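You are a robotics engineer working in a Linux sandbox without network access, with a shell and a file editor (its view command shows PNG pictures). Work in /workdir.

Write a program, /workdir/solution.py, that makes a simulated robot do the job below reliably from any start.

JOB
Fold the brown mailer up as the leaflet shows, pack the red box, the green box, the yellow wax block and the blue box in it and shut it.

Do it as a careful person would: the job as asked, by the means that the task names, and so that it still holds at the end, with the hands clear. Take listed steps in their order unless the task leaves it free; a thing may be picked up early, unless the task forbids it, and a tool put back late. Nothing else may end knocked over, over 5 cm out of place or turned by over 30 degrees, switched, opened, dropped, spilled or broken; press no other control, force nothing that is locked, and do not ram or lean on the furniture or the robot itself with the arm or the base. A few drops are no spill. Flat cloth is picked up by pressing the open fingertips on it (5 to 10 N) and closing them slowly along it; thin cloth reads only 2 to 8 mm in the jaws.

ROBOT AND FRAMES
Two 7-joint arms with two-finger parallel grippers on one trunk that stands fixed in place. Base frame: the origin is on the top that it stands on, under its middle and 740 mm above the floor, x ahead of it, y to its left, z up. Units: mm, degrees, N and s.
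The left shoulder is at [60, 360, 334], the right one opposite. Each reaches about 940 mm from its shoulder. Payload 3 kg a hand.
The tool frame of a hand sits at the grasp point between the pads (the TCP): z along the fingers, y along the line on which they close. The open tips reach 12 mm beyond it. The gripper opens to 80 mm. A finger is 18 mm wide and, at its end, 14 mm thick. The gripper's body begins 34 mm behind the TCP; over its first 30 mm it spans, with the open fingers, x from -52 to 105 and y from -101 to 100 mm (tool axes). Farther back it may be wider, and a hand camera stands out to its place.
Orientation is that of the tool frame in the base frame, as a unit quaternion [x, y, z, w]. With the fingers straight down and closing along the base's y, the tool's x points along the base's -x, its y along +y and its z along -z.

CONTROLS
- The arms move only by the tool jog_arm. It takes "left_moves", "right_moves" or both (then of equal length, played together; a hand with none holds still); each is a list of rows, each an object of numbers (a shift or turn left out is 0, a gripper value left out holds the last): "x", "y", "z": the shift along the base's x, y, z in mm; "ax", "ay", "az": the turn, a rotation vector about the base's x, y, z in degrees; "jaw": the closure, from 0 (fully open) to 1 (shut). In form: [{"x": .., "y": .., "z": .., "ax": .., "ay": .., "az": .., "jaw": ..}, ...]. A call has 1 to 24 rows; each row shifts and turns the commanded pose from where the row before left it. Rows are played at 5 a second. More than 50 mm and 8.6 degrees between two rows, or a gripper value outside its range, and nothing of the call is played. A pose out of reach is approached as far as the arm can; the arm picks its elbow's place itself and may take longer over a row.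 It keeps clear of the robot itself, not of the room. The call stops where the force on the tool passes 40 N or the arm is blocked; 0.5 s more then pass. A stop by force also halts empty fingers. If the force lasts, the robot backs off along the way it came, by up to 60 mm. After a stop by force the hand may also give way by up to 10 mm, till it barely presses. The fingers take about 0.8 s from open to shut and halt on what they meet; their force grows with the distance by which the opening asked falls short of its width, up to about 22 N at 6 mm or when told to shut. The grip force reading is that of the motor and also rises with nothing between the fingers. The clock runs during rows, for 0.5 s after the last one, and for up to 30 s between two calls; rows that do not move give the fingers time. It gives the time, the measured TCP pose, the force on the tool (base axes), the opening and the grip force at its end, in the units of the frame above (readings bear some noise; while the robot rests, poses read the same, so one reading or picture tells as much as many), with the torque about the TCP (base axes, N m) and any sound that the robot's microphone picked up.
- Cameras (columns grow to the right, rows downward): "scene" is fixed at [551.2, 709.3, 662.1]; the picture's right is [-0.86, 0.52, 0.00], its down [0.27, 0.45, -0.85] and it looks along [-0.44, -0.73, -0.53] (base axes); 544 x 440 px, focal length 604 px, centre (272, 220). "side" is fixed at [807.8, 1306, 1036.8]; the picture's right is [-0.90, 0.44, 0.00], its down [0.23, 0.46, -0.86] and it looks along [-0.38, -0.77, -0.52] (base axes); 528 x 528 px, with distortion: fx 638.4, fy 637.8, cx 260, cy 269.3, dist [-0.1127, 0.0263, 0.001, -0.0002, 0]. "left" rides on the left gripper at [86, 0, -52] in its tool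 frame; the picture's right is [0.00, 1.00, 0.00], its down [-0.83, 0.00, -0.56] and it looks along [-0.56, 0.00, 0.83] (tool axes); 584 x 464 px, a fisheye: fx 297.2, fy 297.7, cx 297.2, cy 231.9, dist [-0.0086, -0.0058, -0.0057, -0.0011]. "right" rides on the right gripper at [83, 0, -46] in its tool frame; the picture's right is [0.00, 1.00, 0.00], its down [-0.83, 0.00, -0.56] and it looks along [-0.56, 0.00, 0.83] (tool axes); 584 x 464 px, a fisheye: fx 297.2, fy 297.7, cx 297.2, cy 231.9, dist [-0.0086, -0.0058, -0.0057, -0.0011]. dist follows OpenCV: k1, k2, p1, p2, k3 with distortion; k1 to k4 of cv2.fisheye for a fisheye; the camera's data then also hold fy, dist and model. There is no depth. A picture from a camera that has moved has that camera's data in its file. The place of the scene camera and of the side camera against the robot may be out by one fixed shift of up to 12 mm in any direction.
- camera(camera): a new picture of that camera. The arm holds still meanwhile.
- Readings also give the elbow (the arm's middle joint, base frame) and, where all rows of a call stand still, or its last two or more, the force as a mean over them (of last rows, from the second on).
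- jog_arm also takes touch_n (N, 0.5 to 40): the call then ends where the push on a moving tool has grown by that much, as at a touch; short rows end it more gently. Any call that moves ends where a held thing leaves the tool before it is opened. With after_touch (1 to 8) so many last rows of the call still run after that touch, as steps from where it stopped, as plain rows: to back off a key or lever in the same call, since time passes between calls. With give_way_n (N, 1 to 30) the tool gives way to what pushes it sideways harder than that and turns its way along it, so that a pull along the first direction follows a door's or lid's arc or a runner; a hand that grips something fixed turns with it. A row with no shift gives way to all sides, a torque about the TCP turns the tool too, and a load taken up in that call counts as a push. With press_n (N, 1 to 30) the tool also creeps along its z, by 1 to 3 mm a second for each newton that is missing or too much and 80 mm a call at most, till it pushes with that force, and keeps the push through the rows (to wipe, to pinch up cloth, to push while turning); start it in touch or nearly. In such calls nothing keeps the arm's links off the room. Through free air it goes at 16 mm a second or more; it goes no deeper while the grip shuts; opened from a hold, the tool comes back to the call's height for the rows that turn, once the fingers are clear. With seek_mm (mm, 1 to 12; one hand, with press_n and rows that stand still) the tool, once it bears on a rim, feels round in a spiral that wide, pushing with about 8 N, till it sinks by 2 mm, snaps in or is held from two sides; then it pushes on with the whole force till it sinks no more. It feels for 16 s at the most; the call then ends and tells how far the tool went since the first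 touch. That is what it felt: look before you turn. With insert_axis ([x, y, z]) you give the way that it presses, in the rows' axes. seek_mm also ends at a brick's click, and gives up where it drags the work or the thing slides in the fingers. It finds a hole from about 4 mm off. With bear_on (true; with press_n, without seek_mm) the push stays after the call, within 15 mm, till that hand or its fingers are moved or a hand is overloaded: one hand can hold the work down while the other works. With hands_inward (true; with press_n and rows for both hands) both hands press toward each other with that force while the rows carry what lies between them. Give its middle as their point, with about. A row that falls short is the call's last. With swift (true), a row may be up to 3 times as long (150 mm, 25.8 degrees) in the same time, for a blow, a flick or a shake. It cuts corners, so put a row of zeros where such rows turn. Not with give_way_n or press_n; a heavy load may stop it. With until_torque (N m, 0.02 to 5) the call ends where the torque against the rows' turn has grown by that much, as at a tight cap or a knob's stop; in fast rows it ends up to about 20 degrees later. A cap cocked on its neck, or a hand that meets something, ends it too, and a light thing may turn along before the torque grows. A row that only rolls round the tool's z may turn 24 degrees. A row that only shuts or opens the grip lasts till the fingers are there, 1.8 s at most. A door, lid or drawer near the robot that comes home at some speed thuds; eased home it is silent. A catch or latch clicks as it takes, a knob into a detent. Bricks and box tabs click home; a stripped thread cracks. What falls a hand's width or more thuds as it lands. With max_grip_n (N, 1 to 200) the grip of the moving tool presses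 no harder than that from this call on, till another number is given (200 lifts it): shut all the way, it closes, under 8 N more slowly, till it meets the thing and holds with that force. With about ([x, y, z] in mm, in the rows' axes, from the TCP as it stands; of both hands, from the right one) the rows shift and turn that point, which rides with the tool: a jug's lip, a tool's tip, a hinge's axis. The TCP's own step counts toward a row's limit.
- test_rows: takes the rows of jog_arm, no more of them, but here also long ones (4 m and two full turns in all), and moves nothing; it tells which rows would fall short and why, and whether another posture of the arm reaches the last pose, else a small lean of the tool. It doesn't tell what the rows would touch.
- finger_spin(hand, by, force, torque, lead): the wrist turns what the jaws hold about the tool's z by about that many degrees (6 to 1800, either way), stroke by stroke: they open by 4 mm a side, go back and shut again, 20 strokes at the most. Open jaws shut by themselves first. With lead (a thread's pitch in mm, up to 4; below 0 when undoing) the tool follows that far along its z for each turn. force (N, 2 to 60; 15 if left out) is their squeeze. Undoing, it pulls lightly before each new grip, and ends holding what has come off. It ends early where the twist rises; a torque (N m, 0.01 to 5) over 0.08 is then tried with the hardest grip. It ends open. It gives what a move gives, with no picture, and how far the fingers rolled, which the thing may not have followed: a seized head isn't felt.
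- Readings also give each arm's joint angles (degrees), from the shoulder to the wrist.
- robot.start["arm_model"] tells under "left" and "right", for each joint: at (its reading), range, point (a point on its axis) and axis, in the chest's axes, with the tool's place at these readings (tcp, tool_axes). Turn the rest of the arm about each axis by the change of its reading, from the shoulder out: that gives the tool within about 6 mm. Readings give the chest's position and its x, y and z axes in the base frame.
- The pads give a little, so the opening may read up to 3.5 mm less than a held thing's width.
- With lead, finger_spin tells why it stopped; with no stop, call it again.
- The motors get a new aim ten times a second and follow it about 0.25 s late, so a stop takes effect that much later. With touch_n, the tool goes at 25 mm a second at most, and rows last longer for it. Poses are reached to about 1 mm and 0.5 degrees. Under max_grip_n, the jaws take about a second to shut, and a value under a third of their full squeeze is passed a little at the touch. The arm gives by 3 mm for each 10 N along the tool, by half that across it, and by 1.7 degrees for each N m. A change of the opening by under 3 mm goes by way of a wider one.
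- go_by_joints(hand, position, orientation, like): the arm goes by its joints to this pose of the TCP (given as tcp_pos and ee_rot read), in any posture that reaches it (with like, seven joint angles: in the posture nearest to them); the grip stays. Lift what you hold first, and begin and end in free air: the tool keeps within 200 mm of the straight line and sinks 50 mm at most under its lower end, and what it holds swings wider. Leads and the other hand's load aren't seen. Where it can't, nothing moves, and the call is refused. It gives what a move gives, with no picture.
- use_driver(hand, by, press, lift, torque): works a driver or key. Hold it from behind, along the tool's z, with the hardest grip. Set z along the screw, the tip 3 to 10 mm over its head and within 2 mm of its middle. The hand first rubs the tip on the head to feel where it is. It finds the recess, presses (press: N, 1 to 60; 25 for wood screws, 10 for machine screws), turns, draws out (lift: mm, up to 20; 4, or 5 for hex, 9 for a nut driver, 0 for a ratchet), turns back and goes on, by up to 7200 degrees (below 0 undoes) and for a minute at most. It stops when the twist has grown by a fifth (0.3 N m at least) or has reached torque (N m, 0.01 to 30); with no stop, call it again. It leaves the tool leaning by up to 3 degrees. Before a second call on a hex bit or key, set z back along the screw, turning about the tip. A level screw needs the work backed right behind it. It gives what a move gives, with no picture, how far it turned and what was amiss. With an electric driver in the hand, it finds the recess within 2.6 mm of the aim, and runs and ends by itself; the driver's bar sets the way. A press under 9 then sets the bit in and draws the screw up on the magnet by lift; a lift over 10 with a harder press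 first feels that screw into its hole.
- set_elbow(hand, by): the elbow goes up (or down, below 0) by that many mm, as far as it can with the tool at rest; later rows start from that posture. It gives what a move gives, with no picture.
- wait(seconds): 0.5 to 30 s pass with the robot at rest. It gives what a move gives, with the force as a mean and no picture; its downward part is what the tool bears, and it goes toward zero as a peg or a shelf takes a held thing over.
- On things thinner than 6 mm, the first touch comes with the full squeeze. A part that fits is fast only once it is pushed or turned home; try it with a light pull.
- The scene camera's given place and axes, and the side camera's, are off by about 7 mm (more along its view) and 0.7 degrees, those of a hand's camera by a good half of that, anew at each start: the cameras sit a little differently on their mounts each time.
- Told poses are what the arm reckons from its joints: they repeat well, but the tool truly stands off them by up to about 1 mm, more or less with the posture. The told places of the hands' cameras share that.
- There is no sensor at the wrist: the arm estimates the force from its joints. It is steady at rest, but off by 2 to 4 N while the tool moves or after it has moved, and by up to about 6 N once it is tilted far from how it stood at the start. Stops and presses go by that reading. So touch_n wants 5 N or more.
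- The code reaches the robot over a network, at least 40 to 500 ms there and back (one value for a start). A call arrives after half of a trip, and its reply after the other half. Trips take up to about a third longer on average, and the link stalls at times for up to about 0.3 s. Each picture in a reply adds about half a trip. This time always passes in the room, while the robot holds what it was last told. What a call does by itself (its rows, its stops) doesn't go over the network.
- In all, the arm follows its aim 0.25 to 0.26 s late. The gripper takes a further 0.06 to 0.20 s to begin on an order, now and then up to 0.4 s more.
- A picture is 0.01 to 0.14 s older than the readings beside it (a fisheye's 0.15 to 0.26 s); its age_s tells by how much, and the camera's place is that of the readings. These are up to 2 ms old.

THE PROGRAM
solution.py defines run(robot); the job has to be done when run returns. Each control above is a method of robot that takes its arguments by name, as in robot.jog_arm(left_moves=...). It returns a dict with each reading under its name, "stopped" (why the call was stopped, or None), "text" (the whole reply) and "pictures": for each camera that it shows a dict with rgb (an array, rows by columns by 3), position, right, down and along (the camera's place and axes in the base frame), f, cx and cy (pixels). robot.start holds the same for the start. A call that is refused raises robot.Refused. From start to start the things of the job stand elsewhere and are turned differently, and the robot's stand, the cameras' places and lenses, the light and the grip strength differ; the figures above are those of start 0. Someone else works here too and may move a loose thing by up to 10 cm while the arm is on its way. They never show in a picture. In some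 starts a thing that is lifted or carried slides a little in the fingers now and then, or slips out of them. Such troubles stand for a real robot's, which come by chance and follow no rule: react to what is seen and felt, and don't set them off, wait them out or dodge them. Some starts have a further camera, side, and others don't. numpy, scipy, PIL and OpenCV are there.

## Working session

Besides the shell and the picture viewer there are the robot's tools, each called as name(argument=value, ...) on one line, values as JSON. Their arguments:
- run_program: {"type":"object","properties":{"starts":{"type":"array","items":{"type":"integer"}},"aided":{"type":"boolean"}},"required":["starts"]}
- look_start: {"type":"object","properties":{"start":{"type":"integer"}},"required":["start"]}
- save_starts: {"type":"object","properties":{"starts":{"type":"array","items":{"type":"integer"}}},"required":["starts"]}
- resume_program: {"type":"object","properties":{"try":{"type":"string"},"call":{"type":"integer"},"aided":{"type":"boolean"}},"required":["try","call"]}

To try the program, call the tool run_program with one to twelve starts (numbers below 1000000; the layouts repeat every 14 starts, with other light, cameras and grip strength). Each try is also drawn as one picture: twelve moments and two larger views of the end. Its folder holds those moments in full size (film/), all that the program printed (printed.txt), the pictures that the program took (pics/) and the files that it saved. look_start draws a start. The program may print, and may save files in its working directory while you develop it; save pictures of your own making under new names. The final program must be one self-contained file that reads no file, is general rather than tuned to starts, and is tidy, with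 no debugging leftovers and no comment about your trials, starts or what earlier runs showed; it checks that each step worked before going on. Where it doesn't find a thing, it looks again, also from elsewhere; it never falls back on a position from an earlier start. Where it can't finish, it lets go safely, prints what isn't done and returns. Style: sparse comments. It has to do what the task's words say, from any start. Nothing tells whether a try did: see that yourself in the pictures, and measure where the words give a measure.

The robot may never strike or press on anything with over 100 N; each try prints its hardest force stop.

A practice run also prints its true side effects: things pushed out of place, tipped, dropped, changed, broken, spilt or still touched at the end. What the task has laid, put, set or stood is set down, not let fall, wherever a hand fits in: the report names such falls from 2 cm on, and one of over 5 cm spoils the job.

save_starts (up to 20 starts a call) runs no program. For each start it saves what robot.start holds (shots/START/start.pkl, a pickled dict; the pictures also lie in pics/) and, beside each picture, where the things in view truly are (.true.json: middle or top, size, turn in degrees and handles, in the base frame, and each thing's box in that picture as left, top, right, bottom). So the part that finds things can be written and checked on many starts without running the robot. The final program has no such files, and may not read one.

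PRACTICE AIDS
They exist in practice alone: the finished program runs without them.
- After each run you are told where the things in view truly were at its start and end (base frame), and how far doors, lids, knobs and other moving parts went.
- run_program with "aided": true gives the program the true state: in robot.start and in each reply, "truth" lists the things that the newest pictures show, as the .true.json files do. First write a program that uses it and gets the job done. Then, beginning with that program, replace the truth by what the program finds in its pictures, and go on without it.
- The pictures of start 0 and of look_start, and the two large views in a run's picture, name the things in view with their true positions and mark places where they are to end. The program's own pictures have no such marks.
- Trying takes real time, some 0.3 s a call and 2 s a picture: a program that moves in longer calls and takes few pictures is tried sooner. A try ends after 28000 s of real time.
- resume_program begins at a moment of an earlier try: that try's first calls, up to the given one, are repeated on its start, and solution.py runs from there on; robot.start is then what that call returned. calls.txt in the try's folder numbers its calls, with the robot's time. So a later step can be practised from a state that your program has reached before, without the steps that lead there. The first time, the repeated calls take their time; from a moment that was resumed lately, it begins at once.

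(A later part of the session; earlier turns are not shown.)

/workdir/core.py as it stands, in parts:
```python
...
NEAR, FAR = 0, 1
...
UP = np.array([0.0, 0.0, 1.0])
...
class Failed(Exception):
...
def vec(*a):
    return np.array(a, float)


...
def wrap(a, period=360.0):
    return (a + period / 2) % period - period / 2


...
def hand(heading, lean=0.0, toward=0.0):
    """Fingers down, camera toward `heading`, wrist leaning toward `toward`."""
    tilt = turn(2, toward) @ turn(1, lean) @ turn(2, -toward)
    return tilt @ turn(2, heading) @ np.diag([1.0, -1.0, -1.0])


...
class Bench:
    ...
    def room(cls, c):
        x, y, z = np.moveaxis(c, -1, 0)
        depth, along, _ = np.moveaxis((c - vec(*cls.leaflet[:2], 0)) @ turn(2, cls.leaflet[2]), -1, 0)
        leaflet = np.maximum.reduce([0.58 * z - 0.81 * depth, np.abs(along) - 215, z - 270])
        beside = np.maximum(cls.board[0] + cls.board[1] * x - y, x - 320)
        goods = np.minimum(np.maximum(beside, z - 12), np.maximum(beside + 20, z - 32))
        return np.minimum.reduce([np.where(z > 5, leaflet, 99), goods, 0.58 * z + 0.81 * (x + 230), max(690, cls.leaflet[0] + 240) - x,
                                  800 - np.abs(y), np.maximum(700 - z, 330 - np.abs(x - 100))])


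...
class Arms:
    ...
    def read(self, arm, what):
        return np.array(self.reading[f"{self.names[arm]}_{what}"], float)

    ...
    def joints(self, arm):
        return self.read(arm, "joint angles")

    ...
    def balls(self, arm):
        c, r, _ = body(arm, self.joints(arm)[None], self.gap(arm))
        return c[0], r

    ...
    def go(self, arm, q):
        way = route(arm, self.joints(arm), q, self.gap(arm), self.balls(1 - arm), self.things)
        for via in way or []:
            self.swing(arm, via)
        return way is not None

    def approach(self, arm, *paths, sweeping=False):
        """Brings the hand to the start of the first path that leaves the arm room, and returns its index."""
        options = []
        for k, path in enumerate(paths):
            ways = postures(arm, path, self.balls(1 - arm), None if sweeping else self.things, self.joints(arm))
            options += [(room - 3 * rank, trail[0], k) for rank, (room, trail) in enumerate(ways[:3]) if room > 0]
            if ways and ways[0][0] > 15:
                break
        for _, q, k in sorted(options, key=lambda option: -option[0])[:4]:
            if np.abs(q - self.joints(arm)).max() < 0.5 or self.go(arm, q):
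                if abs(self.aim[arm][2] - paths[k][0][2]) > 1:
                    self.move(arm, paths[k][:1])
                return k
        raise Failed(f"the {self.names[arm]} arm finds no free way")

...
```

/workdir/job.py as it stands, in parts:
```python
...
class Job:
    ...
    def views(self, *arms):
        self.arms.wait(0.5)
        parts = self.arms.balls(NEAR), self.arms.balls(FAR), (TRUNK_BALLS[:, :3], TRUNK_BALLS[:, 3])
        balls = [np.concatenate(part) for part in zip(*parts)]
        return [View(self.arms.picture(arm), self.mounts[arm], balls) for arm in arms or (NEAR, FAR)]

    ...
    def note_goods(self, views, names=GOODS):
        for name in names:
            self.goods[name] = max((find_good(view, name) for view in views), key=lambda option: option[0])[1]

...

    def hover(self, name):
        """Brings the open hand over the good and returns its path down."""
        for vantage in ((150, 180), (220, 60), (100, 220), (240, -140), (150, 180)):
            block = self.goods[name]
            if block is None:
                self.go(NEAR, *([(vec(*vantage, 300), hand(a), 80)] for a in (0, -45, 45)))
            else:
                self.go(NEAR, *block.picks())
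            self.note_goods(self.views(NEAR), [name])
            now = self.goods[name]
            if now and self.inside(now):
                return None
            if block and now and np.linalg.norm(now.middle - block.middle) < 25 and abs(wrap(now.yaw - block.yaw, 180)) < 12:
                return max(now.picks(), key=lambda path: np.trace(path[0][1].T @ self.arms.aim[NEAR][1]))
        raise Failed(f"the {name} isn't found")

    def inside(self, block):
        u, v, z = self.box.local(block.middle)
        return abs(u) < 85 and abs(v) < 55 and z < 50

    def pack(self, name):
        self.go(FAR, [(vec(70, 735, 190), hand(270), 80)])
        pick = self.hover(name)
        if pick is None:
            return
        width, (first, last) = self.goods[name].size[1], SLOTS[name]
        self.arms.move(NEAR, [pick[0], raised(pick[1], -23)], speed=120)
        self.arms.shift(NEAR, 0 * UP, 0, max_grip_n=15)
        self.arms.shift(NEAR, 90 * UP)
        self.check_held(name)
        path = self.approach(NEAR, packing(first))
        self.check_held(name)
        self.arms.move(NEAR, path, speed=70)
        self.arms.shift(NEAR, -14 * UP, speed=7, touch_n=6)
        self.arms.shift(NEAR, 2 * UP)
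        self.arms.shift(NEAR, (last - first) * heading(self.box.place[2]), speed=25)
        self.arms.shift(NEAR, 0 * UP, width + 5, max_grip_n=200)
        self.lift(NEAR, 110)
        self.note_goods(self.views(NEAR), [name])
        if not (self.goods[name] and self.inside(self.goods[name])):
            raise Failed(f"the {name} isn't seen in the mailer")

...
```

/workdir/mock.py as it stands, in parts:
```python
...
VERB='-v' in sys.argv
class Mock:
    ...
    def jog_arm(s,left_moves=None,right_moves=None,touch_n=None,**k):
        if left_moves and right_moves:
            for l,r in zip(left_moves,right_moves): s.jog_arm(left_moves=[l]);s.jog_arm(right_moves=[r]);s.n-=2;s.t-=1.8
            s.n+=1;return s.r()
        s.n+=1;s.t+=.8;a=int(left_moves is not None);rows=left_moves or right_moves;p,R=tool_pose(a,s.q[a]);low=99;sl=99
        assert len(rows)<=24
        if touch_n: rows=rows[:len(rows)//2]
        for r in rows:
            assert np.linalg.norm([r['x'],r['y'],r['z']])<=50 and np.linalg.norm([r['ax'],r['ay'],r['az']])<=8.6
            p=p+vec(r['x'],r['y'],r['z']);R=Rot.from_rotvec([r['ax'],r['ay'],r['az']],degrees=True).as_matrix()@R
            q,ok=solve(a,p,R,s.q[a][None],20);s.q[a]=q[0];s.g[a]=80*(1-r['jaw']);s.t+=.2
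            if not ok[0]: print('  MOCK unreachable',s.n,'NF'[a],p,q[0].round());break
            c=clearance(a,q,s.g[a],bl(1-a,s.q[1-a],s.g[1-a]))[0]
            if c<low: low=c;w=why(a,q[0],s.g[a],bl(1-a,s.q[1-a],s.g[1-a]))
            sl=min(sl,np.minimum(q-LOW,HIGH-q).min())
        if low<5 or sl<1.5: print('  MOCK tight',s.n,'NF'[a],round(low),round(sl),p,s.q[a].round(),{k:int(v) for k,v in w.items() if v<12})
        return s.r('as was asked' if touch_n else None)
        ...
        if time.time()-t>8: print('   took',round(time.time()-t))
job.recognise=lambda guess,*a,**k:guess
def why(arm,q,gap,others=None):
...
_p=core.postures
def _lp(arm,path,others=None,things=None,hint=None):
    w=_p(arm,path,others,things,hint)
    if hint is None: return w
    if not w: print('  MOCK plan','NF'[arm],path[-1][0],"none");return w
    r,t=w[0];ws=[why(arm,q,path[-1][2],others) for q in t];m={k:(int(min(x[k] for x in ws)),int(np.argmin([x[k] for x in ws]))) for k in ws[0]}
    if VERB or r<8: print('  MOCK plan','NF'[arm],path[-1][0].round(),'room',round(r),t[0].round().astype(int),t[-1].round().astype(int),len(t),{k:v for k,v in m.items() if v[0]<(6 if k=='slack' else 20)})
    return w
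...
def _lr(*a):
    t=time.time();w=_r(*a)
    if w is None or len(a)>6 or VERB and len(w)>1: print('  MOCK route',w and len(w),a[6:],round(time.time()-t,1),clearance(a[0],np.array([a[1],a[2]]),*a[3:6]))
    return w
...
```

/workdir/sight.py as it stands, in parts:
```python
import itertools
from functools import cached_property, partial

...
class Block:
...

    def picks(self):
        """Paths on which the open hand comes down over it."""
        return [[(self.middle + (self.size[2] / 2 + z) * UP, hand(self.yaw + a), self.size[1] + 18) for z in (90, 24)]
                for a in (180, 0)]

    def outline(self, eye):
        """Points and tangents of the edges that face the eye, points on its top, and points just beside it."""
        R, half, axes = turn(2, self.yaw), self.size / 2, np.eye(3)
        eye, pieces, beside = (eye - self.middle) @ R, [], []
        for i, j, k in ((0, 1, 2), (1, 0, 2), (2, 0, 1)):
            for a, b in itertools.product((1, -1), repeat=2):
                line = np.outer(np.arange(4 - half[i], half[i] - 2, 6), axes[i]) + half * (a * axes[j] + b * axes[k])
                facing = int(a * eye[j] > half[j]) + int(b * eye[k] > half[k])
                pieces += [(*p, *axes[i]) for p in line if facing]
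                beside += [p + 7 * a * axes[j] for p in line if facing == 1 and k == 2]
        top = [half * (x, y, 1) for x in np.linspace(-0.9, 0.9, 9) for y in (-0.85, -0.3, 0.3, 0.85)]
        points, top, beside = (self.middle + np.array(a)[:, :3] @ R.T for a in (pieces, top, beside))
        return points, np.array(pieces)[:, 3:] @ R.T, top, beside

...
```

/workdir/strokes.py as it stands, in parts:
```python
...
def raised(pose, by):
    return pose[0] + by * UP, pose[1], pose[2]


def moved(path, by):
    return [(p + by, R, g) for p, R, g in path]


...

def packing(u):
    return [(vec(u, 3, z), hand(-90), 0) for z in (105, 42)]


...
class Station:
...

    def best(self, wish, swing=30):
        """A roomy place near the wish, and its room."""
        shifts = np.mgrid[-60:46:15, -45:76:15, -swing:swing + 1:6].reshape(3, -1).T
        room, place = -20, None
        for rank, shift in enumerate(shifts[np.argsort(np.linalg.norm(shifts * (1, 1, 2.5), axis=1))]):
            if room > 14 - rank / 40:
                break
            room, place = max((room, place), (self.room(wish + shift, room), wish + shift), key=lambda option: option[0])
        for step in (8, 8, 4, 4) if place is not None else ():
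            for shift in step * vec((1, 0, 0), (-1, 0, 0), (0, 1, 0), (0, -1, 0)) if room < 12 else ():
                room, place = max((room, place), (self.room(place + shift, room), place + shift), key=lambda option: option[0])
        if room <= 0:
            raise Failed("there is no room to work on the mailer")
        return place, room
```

```bash
cd /workdir; python3 - <<'E'
s=open('sight.py').read()
a=s.index('    def picks(');b=s.index('    def outline(')
s=s[:a]+s[b:]
open('sight.py','w').write(s)
s=open('strokes.py').read()
s=s.replace('''def packing(u):''','''def picking(block, camera, lean):
    """The open hand comes down over a good, leaning along it."""
    R = hand(block.yaw + camera, lean, block.yaw)
    return [(block.middle + block.size[2] / 2 * UP - above * R[:, 2], R, block.size[1] + 18) for above in (90, 30)]


def packing(u):''')
open('strokes.py','w').write(s)
s=open('job.py').read()
a=s.index('    def hover(');b=s.index('    def inside(')
s=s[:a]+'''    def hover(self, name):
        """Brings the open hand over the good and returns its path down, or None if that lies in the mailer."""
        grasps = [(camera, lean) for lean in (0, -10, 10, -20) for camera in (180, 0)]
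        for vantage in ((170, 160), (170, 160), (260, 40), (260, -140), (120, 200), (260, 200)):
            block = self.goods[name]
            if block is None:
                self.go(NEAR, *([(vec(*vantage, 300), hand(a), 80)] for a in (0, -45, 45)))
            else:
                grasp = grasps[self.go(NEAR, *(picking(block, *grasp) for grasp in grasps))]
            self.note_goods(self.views(NEAR), [name])
            now = self.goods[name]
            if now and self.inside(now):
                return None
            if block and now:
                now.yaw = block.yaw + wrap(now.yaw - block.yaw, 180)
                if np.linalg.norm(now.middle - block.middle) < 22 and abs(now.yaw - block.yaw) < 12:
                    return picking(now, *grasp)
        raise Failed(f"the {name} isn't found")

'''+s[b:]
s=s.replace("[pick[0], raised(pick[1], -23)]","pick + moved(pick[1:], 29 * pick[1][1][:, 2])")
open('job.py','w').write(s)
s=open('core.py').read()
s=s.replace("(room - 3 * rank, trail[0], k)","(room - 3 * rank - k / 2, trail[0], k)")
s=s.replace("max(690, cls.leaflet[0] + 240) - x","max(690, cls.leaflet[0] + 240) - x")
open('core.py','w').write(s)
s=open('mock.py').read()
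s=s.replace("if low<5 or sl<1.5: print","if (low<3 or sl<1.) and not (p[1]>130 and w['leaf']<=low+1) and s.n>2: print").replace("if VERB or r<8:","if VERB:").replace('''"none");return w''','''"none") if VERB else 0;return w''')
s=s.replace('''job.recognise=''','''_ap=Arms.approach
def _lap(s,arm,*paths,sweeping=False):
    k=_ap(s,arm,*paths,sweeping=sweeping);w=_p(arm,paths[k],s.balls(1-arm),None if sweeping else s.things,s.joints(arm))
    if w[0][0]<7: print('  plan','NF'[arm],k,paths[k][-1][0],round(w[0][0]))
    return k
Arms.approach=_lap
job.recognise=''')
s=s.replace("or len(a)>6 or","or len(a)>6 and a[6]<10 or")
open('mock.py','w').write(s)
E
cat > ma.sh <<'E'
export OMP_NUM_THREADS=1; mkdir -p mk
echo ${@:-0 1 2 3 4 5 6 7 8 9 10 11 12 13} | tr ' ' '\n' | xargs -P2 -I{} sh -c 'python3 mock.py {} > mk/{}.txt 2>&1'
for L in ${@:-0 1 2 3 4 5 6 7 8 9 10 11 12 13}; do echo "--L$L"; python3 - <<EE
import re
o='';k=0
for l in open('mk/$L.txt'):
    if l.startswith('=='): k+=1
    elif l.startswith('  station'): o+=f' {k}:'+','.join(re.findall(r'-?\d+',l.split(']')[0]))+'/'+l.split(']')[1].split()[0]
    elif 'took' not in l: o+=f'\n  {k} '+' '.join(l.split())[:150]+'\n'
print(o.replace('\n\n','\n').rstrip())
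EE
done
E
chmod +x ma.sh; ./ma.sh
```

```text
--L0
 2:294,-150,87/12.5 3:225,-130,222/16.8 4:265,-180,100/13.2 6:280,-45,126/17.5 7:260,-105,112/30.0 9:295,-90,94/25.2 10:235,-42,-80/15.1
  17 plan N 1 [189.5 -50. 82.9] 2
  17 The mailer is folded, packed and shut.
  17 751.7 334
--L1
 2:115,-170,-99/7.8 2:178,-175,-99/5.9
  2 plan F 0 [ 138.3 -169.3 14. ] 4
 3:253,-161,120/7.7
  3 MOCK route 1 (6.0,) 0.0 [25.8 25.8]
 4:284,-210,94/12.1
  4 Stopped: the left arm finds no free way. Not done: folding a pair of ears in, raising a side wall, rolling a side wall in, turning the mailer for pack
  4 286.1 116
--L2
 2:264,-165,71/12.5 3:225,-130,222/16.8 4:265,-180,100/13.2 5:265,-195,100/13.4 6:276,-45,90/8.9 7:260,-105,112/30.0 9:295,-90,94/25.2 10:235,-42,-80/15.1
  12 plan N 0 [ 2. 210. 62.] 4
  17 plan N 1 [189.5 -50. 82.9] 2
  17 The mailer is folded, packed and shut.
  17 758.2 335
--L3
 2:294,-150,98/12.5 3:225,-130,222/16.8 4:265,-180,100/13.2 6:280,-45,126/17.5 7:260,-105,112/30.0 9:295,-90,94/25.2 10:235,-42,-80/15.1
  17 plan N 1 [189.5 -50. 82.9] 2
  17 The mailer is folded, packed and shut.
  17 731.1 324
--L4
 2:66,-110,-96/8.6 2:132,-156,-96/4.7
  2 plan F 0 [ 97.5 -152. 14. ] 6
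 3:204,-120,96/7.7 4:265,-180,88/15.2 6:239,-19,96/8.7 7:275,-135,106/13.7 8:290,-105,106/13.7 9:295,-90,94/25.2 10:235,-42,-80/29.6
  17 plan N 1 [189.5 -50. 82.9] 2
  17 The mailer is folded, packed and shut.
  17 860.6 383
--L5
 2:294,-150,72/12.5 3:225,-130,222/16.8 4:265,-180,100/13.2 6:280,-45,126/17.5 7:260,-105,112/30.0 9:295,-90,94/25.2 10:235,-42,-80/15.1
  17 plan N 1 [189.5 -50. 82.9] 2
  17 The mailer is folded, packed and shut.
  17 742.9 331
--L6
 2:294,-135,100/12.5 3:225,-130,222/16.8 4:265,-180,88/13.3 6:280,-45,126/17.5 7:260,-105,112/30.0 9:295,-90,94/25.2 10:235,-42,-80/15.1
  17 plan N 1 [189.5 -50. 82.9] 2
  17 The mailer is folded, packed and shut.
  17 736.5 326
--L7
 2:294,-150,81/12.5 3:225,-130,222/16.8 4:265,-180,88/15.2 6:280,-45,126/17.5 7:260,-105,112/30.0 9:295,-90,94/25.2 10:235,-42,-80/15.1
  17 plan N 1 [189.5 -50. 82.9] 2
  17 The mailer is folded, packed and shut.
  17 753.7 335
--L8
 2:294,-165,81/12.5 3:225,-130,222/16.8 4:265,-180,100/13.2 6:280,-45,126/13.2 7:260,-105,112/30.0 9:295,-90,94/25.2 10:235,-42,-80/15.1
  17 plan N 1 [189.5 -50. 82.9] 2
  17 The mailer is folded, packed and shut.
  17 745.5 332
--L9
 2:294,-165,95/12.5 3:225,-130,222/16.8 4:265,-180,100/13.2 6:280,-45,126/14.8 7:260,-105,112/30.0 9:295,-90,94/25.2 10:235,-42,-80/15.1
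  17 plan N 1 [189.5 -50. 82.9] 2
  17 The mailer is folded, packed and shut.
  17 747.5 333
--L10
 2:294,-165,100/12.5 3:225,-130,222/16.8 4:265,-180,100/13.2 6:280,-45,126/13.5 7:260,-105,112/30.0 9:295,-90,94/25.2 10:235,-42,-80/15.1
  17 plan N 1 [189.5 -50. 82.9] 2
  17 The mailer is folded, packed and shut.
  17 727.7 323
--L11
 2:279,-120,61/12.5 3:225,-130,222/16.8 4:265,-180,88/15.2 6:280,-45,126/17.5 7:260,-105,112/30.0 9:295,-90,94/25.2 10:235,-42,-80/15.1
  12 MOCK tight 245 N 0 41 [ -3. 182.7 122.9] [ 37. 31. 52. 133. -73. 19. -129.] {'trunk': 0}
  17 plan N 1 [189.5 -50. 82.9] 2
  17 The mailer is folded, packed and shut.
  17 754.1 335
--L12
 2:70,-144,-88/8.2 2:144,-160,-88/2.8
  2 plan F 0 [ 102.3 -160.1 14. ] 2
  2 MOCK tight 49 F 2 18 [ 102.3 -160.1 19. ] [ 79. 31. 5. 130. -17. 19. 101.] {'trunk': 2}
  2 MOCK tight 50 F 2 18 [ 102.3 -160. 14. ] [ 80. 32. 5. 130. -17. 19. 101.] {'trunk': 2}
  2 MOCK tight 51 F 2 18 [ 102.3 -160. 14. ] [ 80. 32. 5. 130. -17. 19. 101.] {'trunk': 2}
  2 MOCK tight 61 F 3 19 [ 102.3 -160. 134. ] [ 75. 14. 10. 133. -10. 33. 96.] {'trunk': 3}
 3:257,-165,84/7.7
  3 MOCK route 1 (6.0,) 0.0 [24.3 24.3]
 4:265,-188,100/11.1 5:280,-210,94/16.2 6:235,-30,96/1.4
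  6 way [([235.0, -30.0, 96.0], -5)]
  6 way [([235.0, -30.0, 96.0], -5)]
  6 plan N 0 [ 227.5 -165.1 111.9] 2
  6 MOCK tight 162 N 2 8 [ 214.9 -139.2 41.9] [ 6. 16. 21. 166. -89. -3. -70.] {'trunk': 2}
 7:260,-105,112/22.6 9:295,-90,94/20.9 10:235,-57,-80/21.3
  16 MOCK tight 344 N 35 1 [ 213.5 -189.1 104.1] [ -30. -40. 75. 173. 77. 71. -121.] {'slack': 1}
  17 plan N 1 [189.5 -65. 82.9] 3
  17 The mailer is folded, packed and shut.
  17 815.4 360
--L13
 2:294,-165,80/12.5 3:225,-130,222/16.8 4:265,-180,88/15.2 6:280,-45,126/17.5 7:260,-105,112/30.0 9:295,-90,94/25.2 10:235,-42,-80/15.1
  12 MOCK tight 243 N 2 42 [ 5. 187.7 122.9] [ 27. 41. 64. 132. -84. 32. -117.] {'trunk': 2, 'leaf': 11}
  17 plan N 1 [189.5 -50. 82.9] 2
  17 The mailer is folded, packed and shut.
  17 753.9 335
```

```bash
cd /workdir; python3 - <<'E'
s=open('strokes.py').read()
a=s.index('    def best(')
s=s[:a]+'''    def best(self, wish, swing):
        """A roomy place near the wish, and its room."""
        def cost(shift):
            return np.linalg.norm(shift * (1, 1, 2.5)) / 20

        def better(best, shift):
            enough = best[0] + cost(shift)
            room = min(14, self.room(wish + shift, enough)) if enough < 14 else -99
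            return (room - cost(shift), shift) if room > enough else best

        best = reduce(better, sorted(np.mgrid[-60:46:15, -45:76:15, -swing:swing + 1:6].reshape(3, -1).T, key=cost), (-20, 0 * UP))
        for step in (8, 8, 4, 4):
            best = reduce(better, best[1] + step * vec((1, 0, 0), (-1, 0, 0), (0, 1, 0), (0, -1, 0)), best)
        if best[0] + cost(best[1]) <= 0:
            raise Failed("there is no room to work on the mailer")
        return wish + best[1], best[0] + cost(best[1])
'''
open('strokes.py','w').write(s)
s=open('sight.py').read().replace("cached_property, partial","cached_property, partial, reduce")
open('sight.py','w').write(s)
E
export OMP_NUM_THREADS=1; (timeout 550 python3 mock.py 1 -v -d -5 > a.txt 2>&1 &  timeout 550 python3 mock.py 12 -d -v > b.txt 2>&1; wait); cut -c1-200 a.txt | tail -n 22;  cut -c1-200 b.txt | grep -A14 "diag \[250"; tail -8 b.txt;  python3 mock.py 0 -d -3 | tail -5
```

```text
  way [([237.0, -165.0, 96.0], 3)]
  MOCK plan F [ 180. -196.  231.] room 13 [141 -25 -54 143 -25  55 -35] [145  30 -72 119  35  56 -30] 17 {'other': (14, 16)}
  MOCK plan F [ 180.4 -196.1  231. ] none
  MOCK plan F [ 175. -146.  231.] room 30 [ 93 -20 -13 148  -6  52 -55] [ 96   3 -19 131   1  46  -8] 16 {}
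  MOCK plan F [219. -86.  15.] room 30 [ 71  12   0 143 -28  25 -77] [ 75  28  -6 138 -38  14 -67] 5 {}
  MOCK plan N [ 358. -209.  124.] room 8 [  3   8  24 160 -16  13  36] [-19   0  44 152   9  51  11] 31 {'other': (8, 10)}
   took 13
== folding a pair of ears in 272.3 108
  diag [ 280. -180.   94.] [{}]
     N room 30 [  -6  -12   31  169   36   27 -103] [  -7    9   31  166   37    9 -107] 4 {'slack': (5, 0)}
     F room 7 [  50   14    1  143    0   23 -125] [  57    8    1  148    0   24 -118] 15 {'other': (7, 14)}
     N room 30 [  -6  -12   31  169   36   27 -103] [  -7    9   31  166   37    9 -107] 4 {'slack': (5, 0)}
     F room 3 [  70    9    0  154   87   22 -186] [  97    9  -27  151   32   13 -137] 17 {'other': (13, 16), 'leaf': (3, 3)}
  station [ 295. -217.   88.] 13.8 16s
  MOCK plan F [370. 300. 290.] room 30 [   4  -36    0  158   15   65 -123] [   4  -36    0  158   15   65 -123] 2 {}
  MOCK route 2 () 0.0 [35. 35.]
  MOCK plan N [ 359. -289.   50.] room 12 [ -24  -22   62  172   60   34 -115] [ -27    9   41  168   29    7 -103] 12 {'slack': (2, 0)}
  MOCK plan N [ 359. -289.   50.] room 12 [ -24  -22   62  172   60   34 -115] [ -27    9   41  168   29    7 -103] 12 {'slack': (2, 0)}
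  MOCK plan F [327. -58. 112.] room 15 [  49   21    2  132   -1   28 -130] [  55   14    3  138   -1   28 -124] 15 {'other': (15, 14), 'leaf': (16, 3)}
  MOCK plan F [278. -83. 112.] room 14 [   9   22   54  151   47   11 -165] [  76   13  -10  143   24   16 -139] 17 {'other': (14, 16), 'leaf': (16, 3)}
  MOCK route 2 () 0.0 [15.7 20.9]
   took 17
  diag [250. -60. 108.] [{'bench': 7}]
     F room 30 [ 58   1   0 159  25  14 -39] [ 53  16   9 153  49   4 -60] 4 {}
     N room 1 [  24    3    2  161    0   16 -171] [  29  -10    2  173    1   18 -168] 15 {'leaf': (1, 3), 'slack': (1, 14)}
     F room 30 [ 58   1   0 159  25  14 -39] [ 53  16   9 153  49   4 -60] 4 {}
     N none
  diag [239. -34.  96.] [{'bench': -4}]
     F room 25 [ 54   0   0 159  27  17 -55] [ 52  15   7 154  50   7 -74] 4 {}
     N room 10 [  59   21  -36  137 -153  -28   -6] [  78   12  -47  147 -159  -26    7] 15 {'slack': (5, 0)}
     F room 25 [ 54   0   0 159  27  17 -55] [ 52  15   7 154  50   7 -74] 4 {}
     N room 4 [ -20   22   27  159 -150  -21  -26] [  48    3  -17  157 -148  -19   -6] 17 {'trunk': (4, 3)}
  station [239. -34.  96.] 1.4 26s
  way [([239.0, -34.0, 96.0], -5)]
  MOCK plan F [370. 300. 290.] room 30 [   4  -36    0  158   15   65 -123] [   4  -36    0  158   15   65 -123] 2 {}
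  way [([239.0, -34.0, 96.0], -5)]
  MOCK plan N [ 370. -520.  300.] room 30 [ -31  -26    0  148    9   71 -150] [ -31  -26    0  148    9   71 -150] 2 {}
== shutting the lid 810.2 362
  MOCK plan F [370. 300. 290.] room 30 [   4  -36    0  158   15   65 -123] [   4  -36    0  158   15   65 -123] 2 {}
  MOCK plan N [182.5 -50.   82.9] none
  MOCK plan N [182. -50.  83.] room 2 [ 57   7 -12 130  25  83 -68] [ 54   1  15 168  -1  12 -31] 13 {}
  MOCK route 2 () 0.0 [24.6 43.5]
  plan N 1 [182.5 -50.   82.9] 2
The mailer is folded, packed and shut.
849.2 378
== raising the front wall 23.3 10
  diag [ 249. -165.   87.] [{}, {}, {}]
     F room 30 [ 68  13   0 143 -30  22 -88] [ 73  28  -7 138 -41  11 -77] 5 {}
     N room 13 [ 16  25   0 133  14  66   7] [ 21  -1  -1 154  12  50  14] 22 {'other': (13, 13)}
  station [ 249. -165.   87.] 12.5 2s
```

```bash
cd /workdir && ls && wc -l core.py model.py sight.py strokes.py job.py dev.py mock.py
```

```text
__pycache__
a.txt
b.txt
cam.py
col.py
core.py
core_old2.py
dev.py
dev_old2.py
job.py
job_old1.py
job_old2.py
kin.py
lib.py
log.pkl
m.sh
ma.sh
mk
mock.py
model.py
mont.py
opt.py
pics
runs
s_all.py
s_end.py
s_fold.py
shots
sight.py
solution.py
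st.py
start0
strokes.py
t.py
v
vis.py
  438 core.py
  109 model.py
  338 sight.py
  255 strokes.py
  494 job.py
  122 dev.py
  104 mock.py
 1860 total
```

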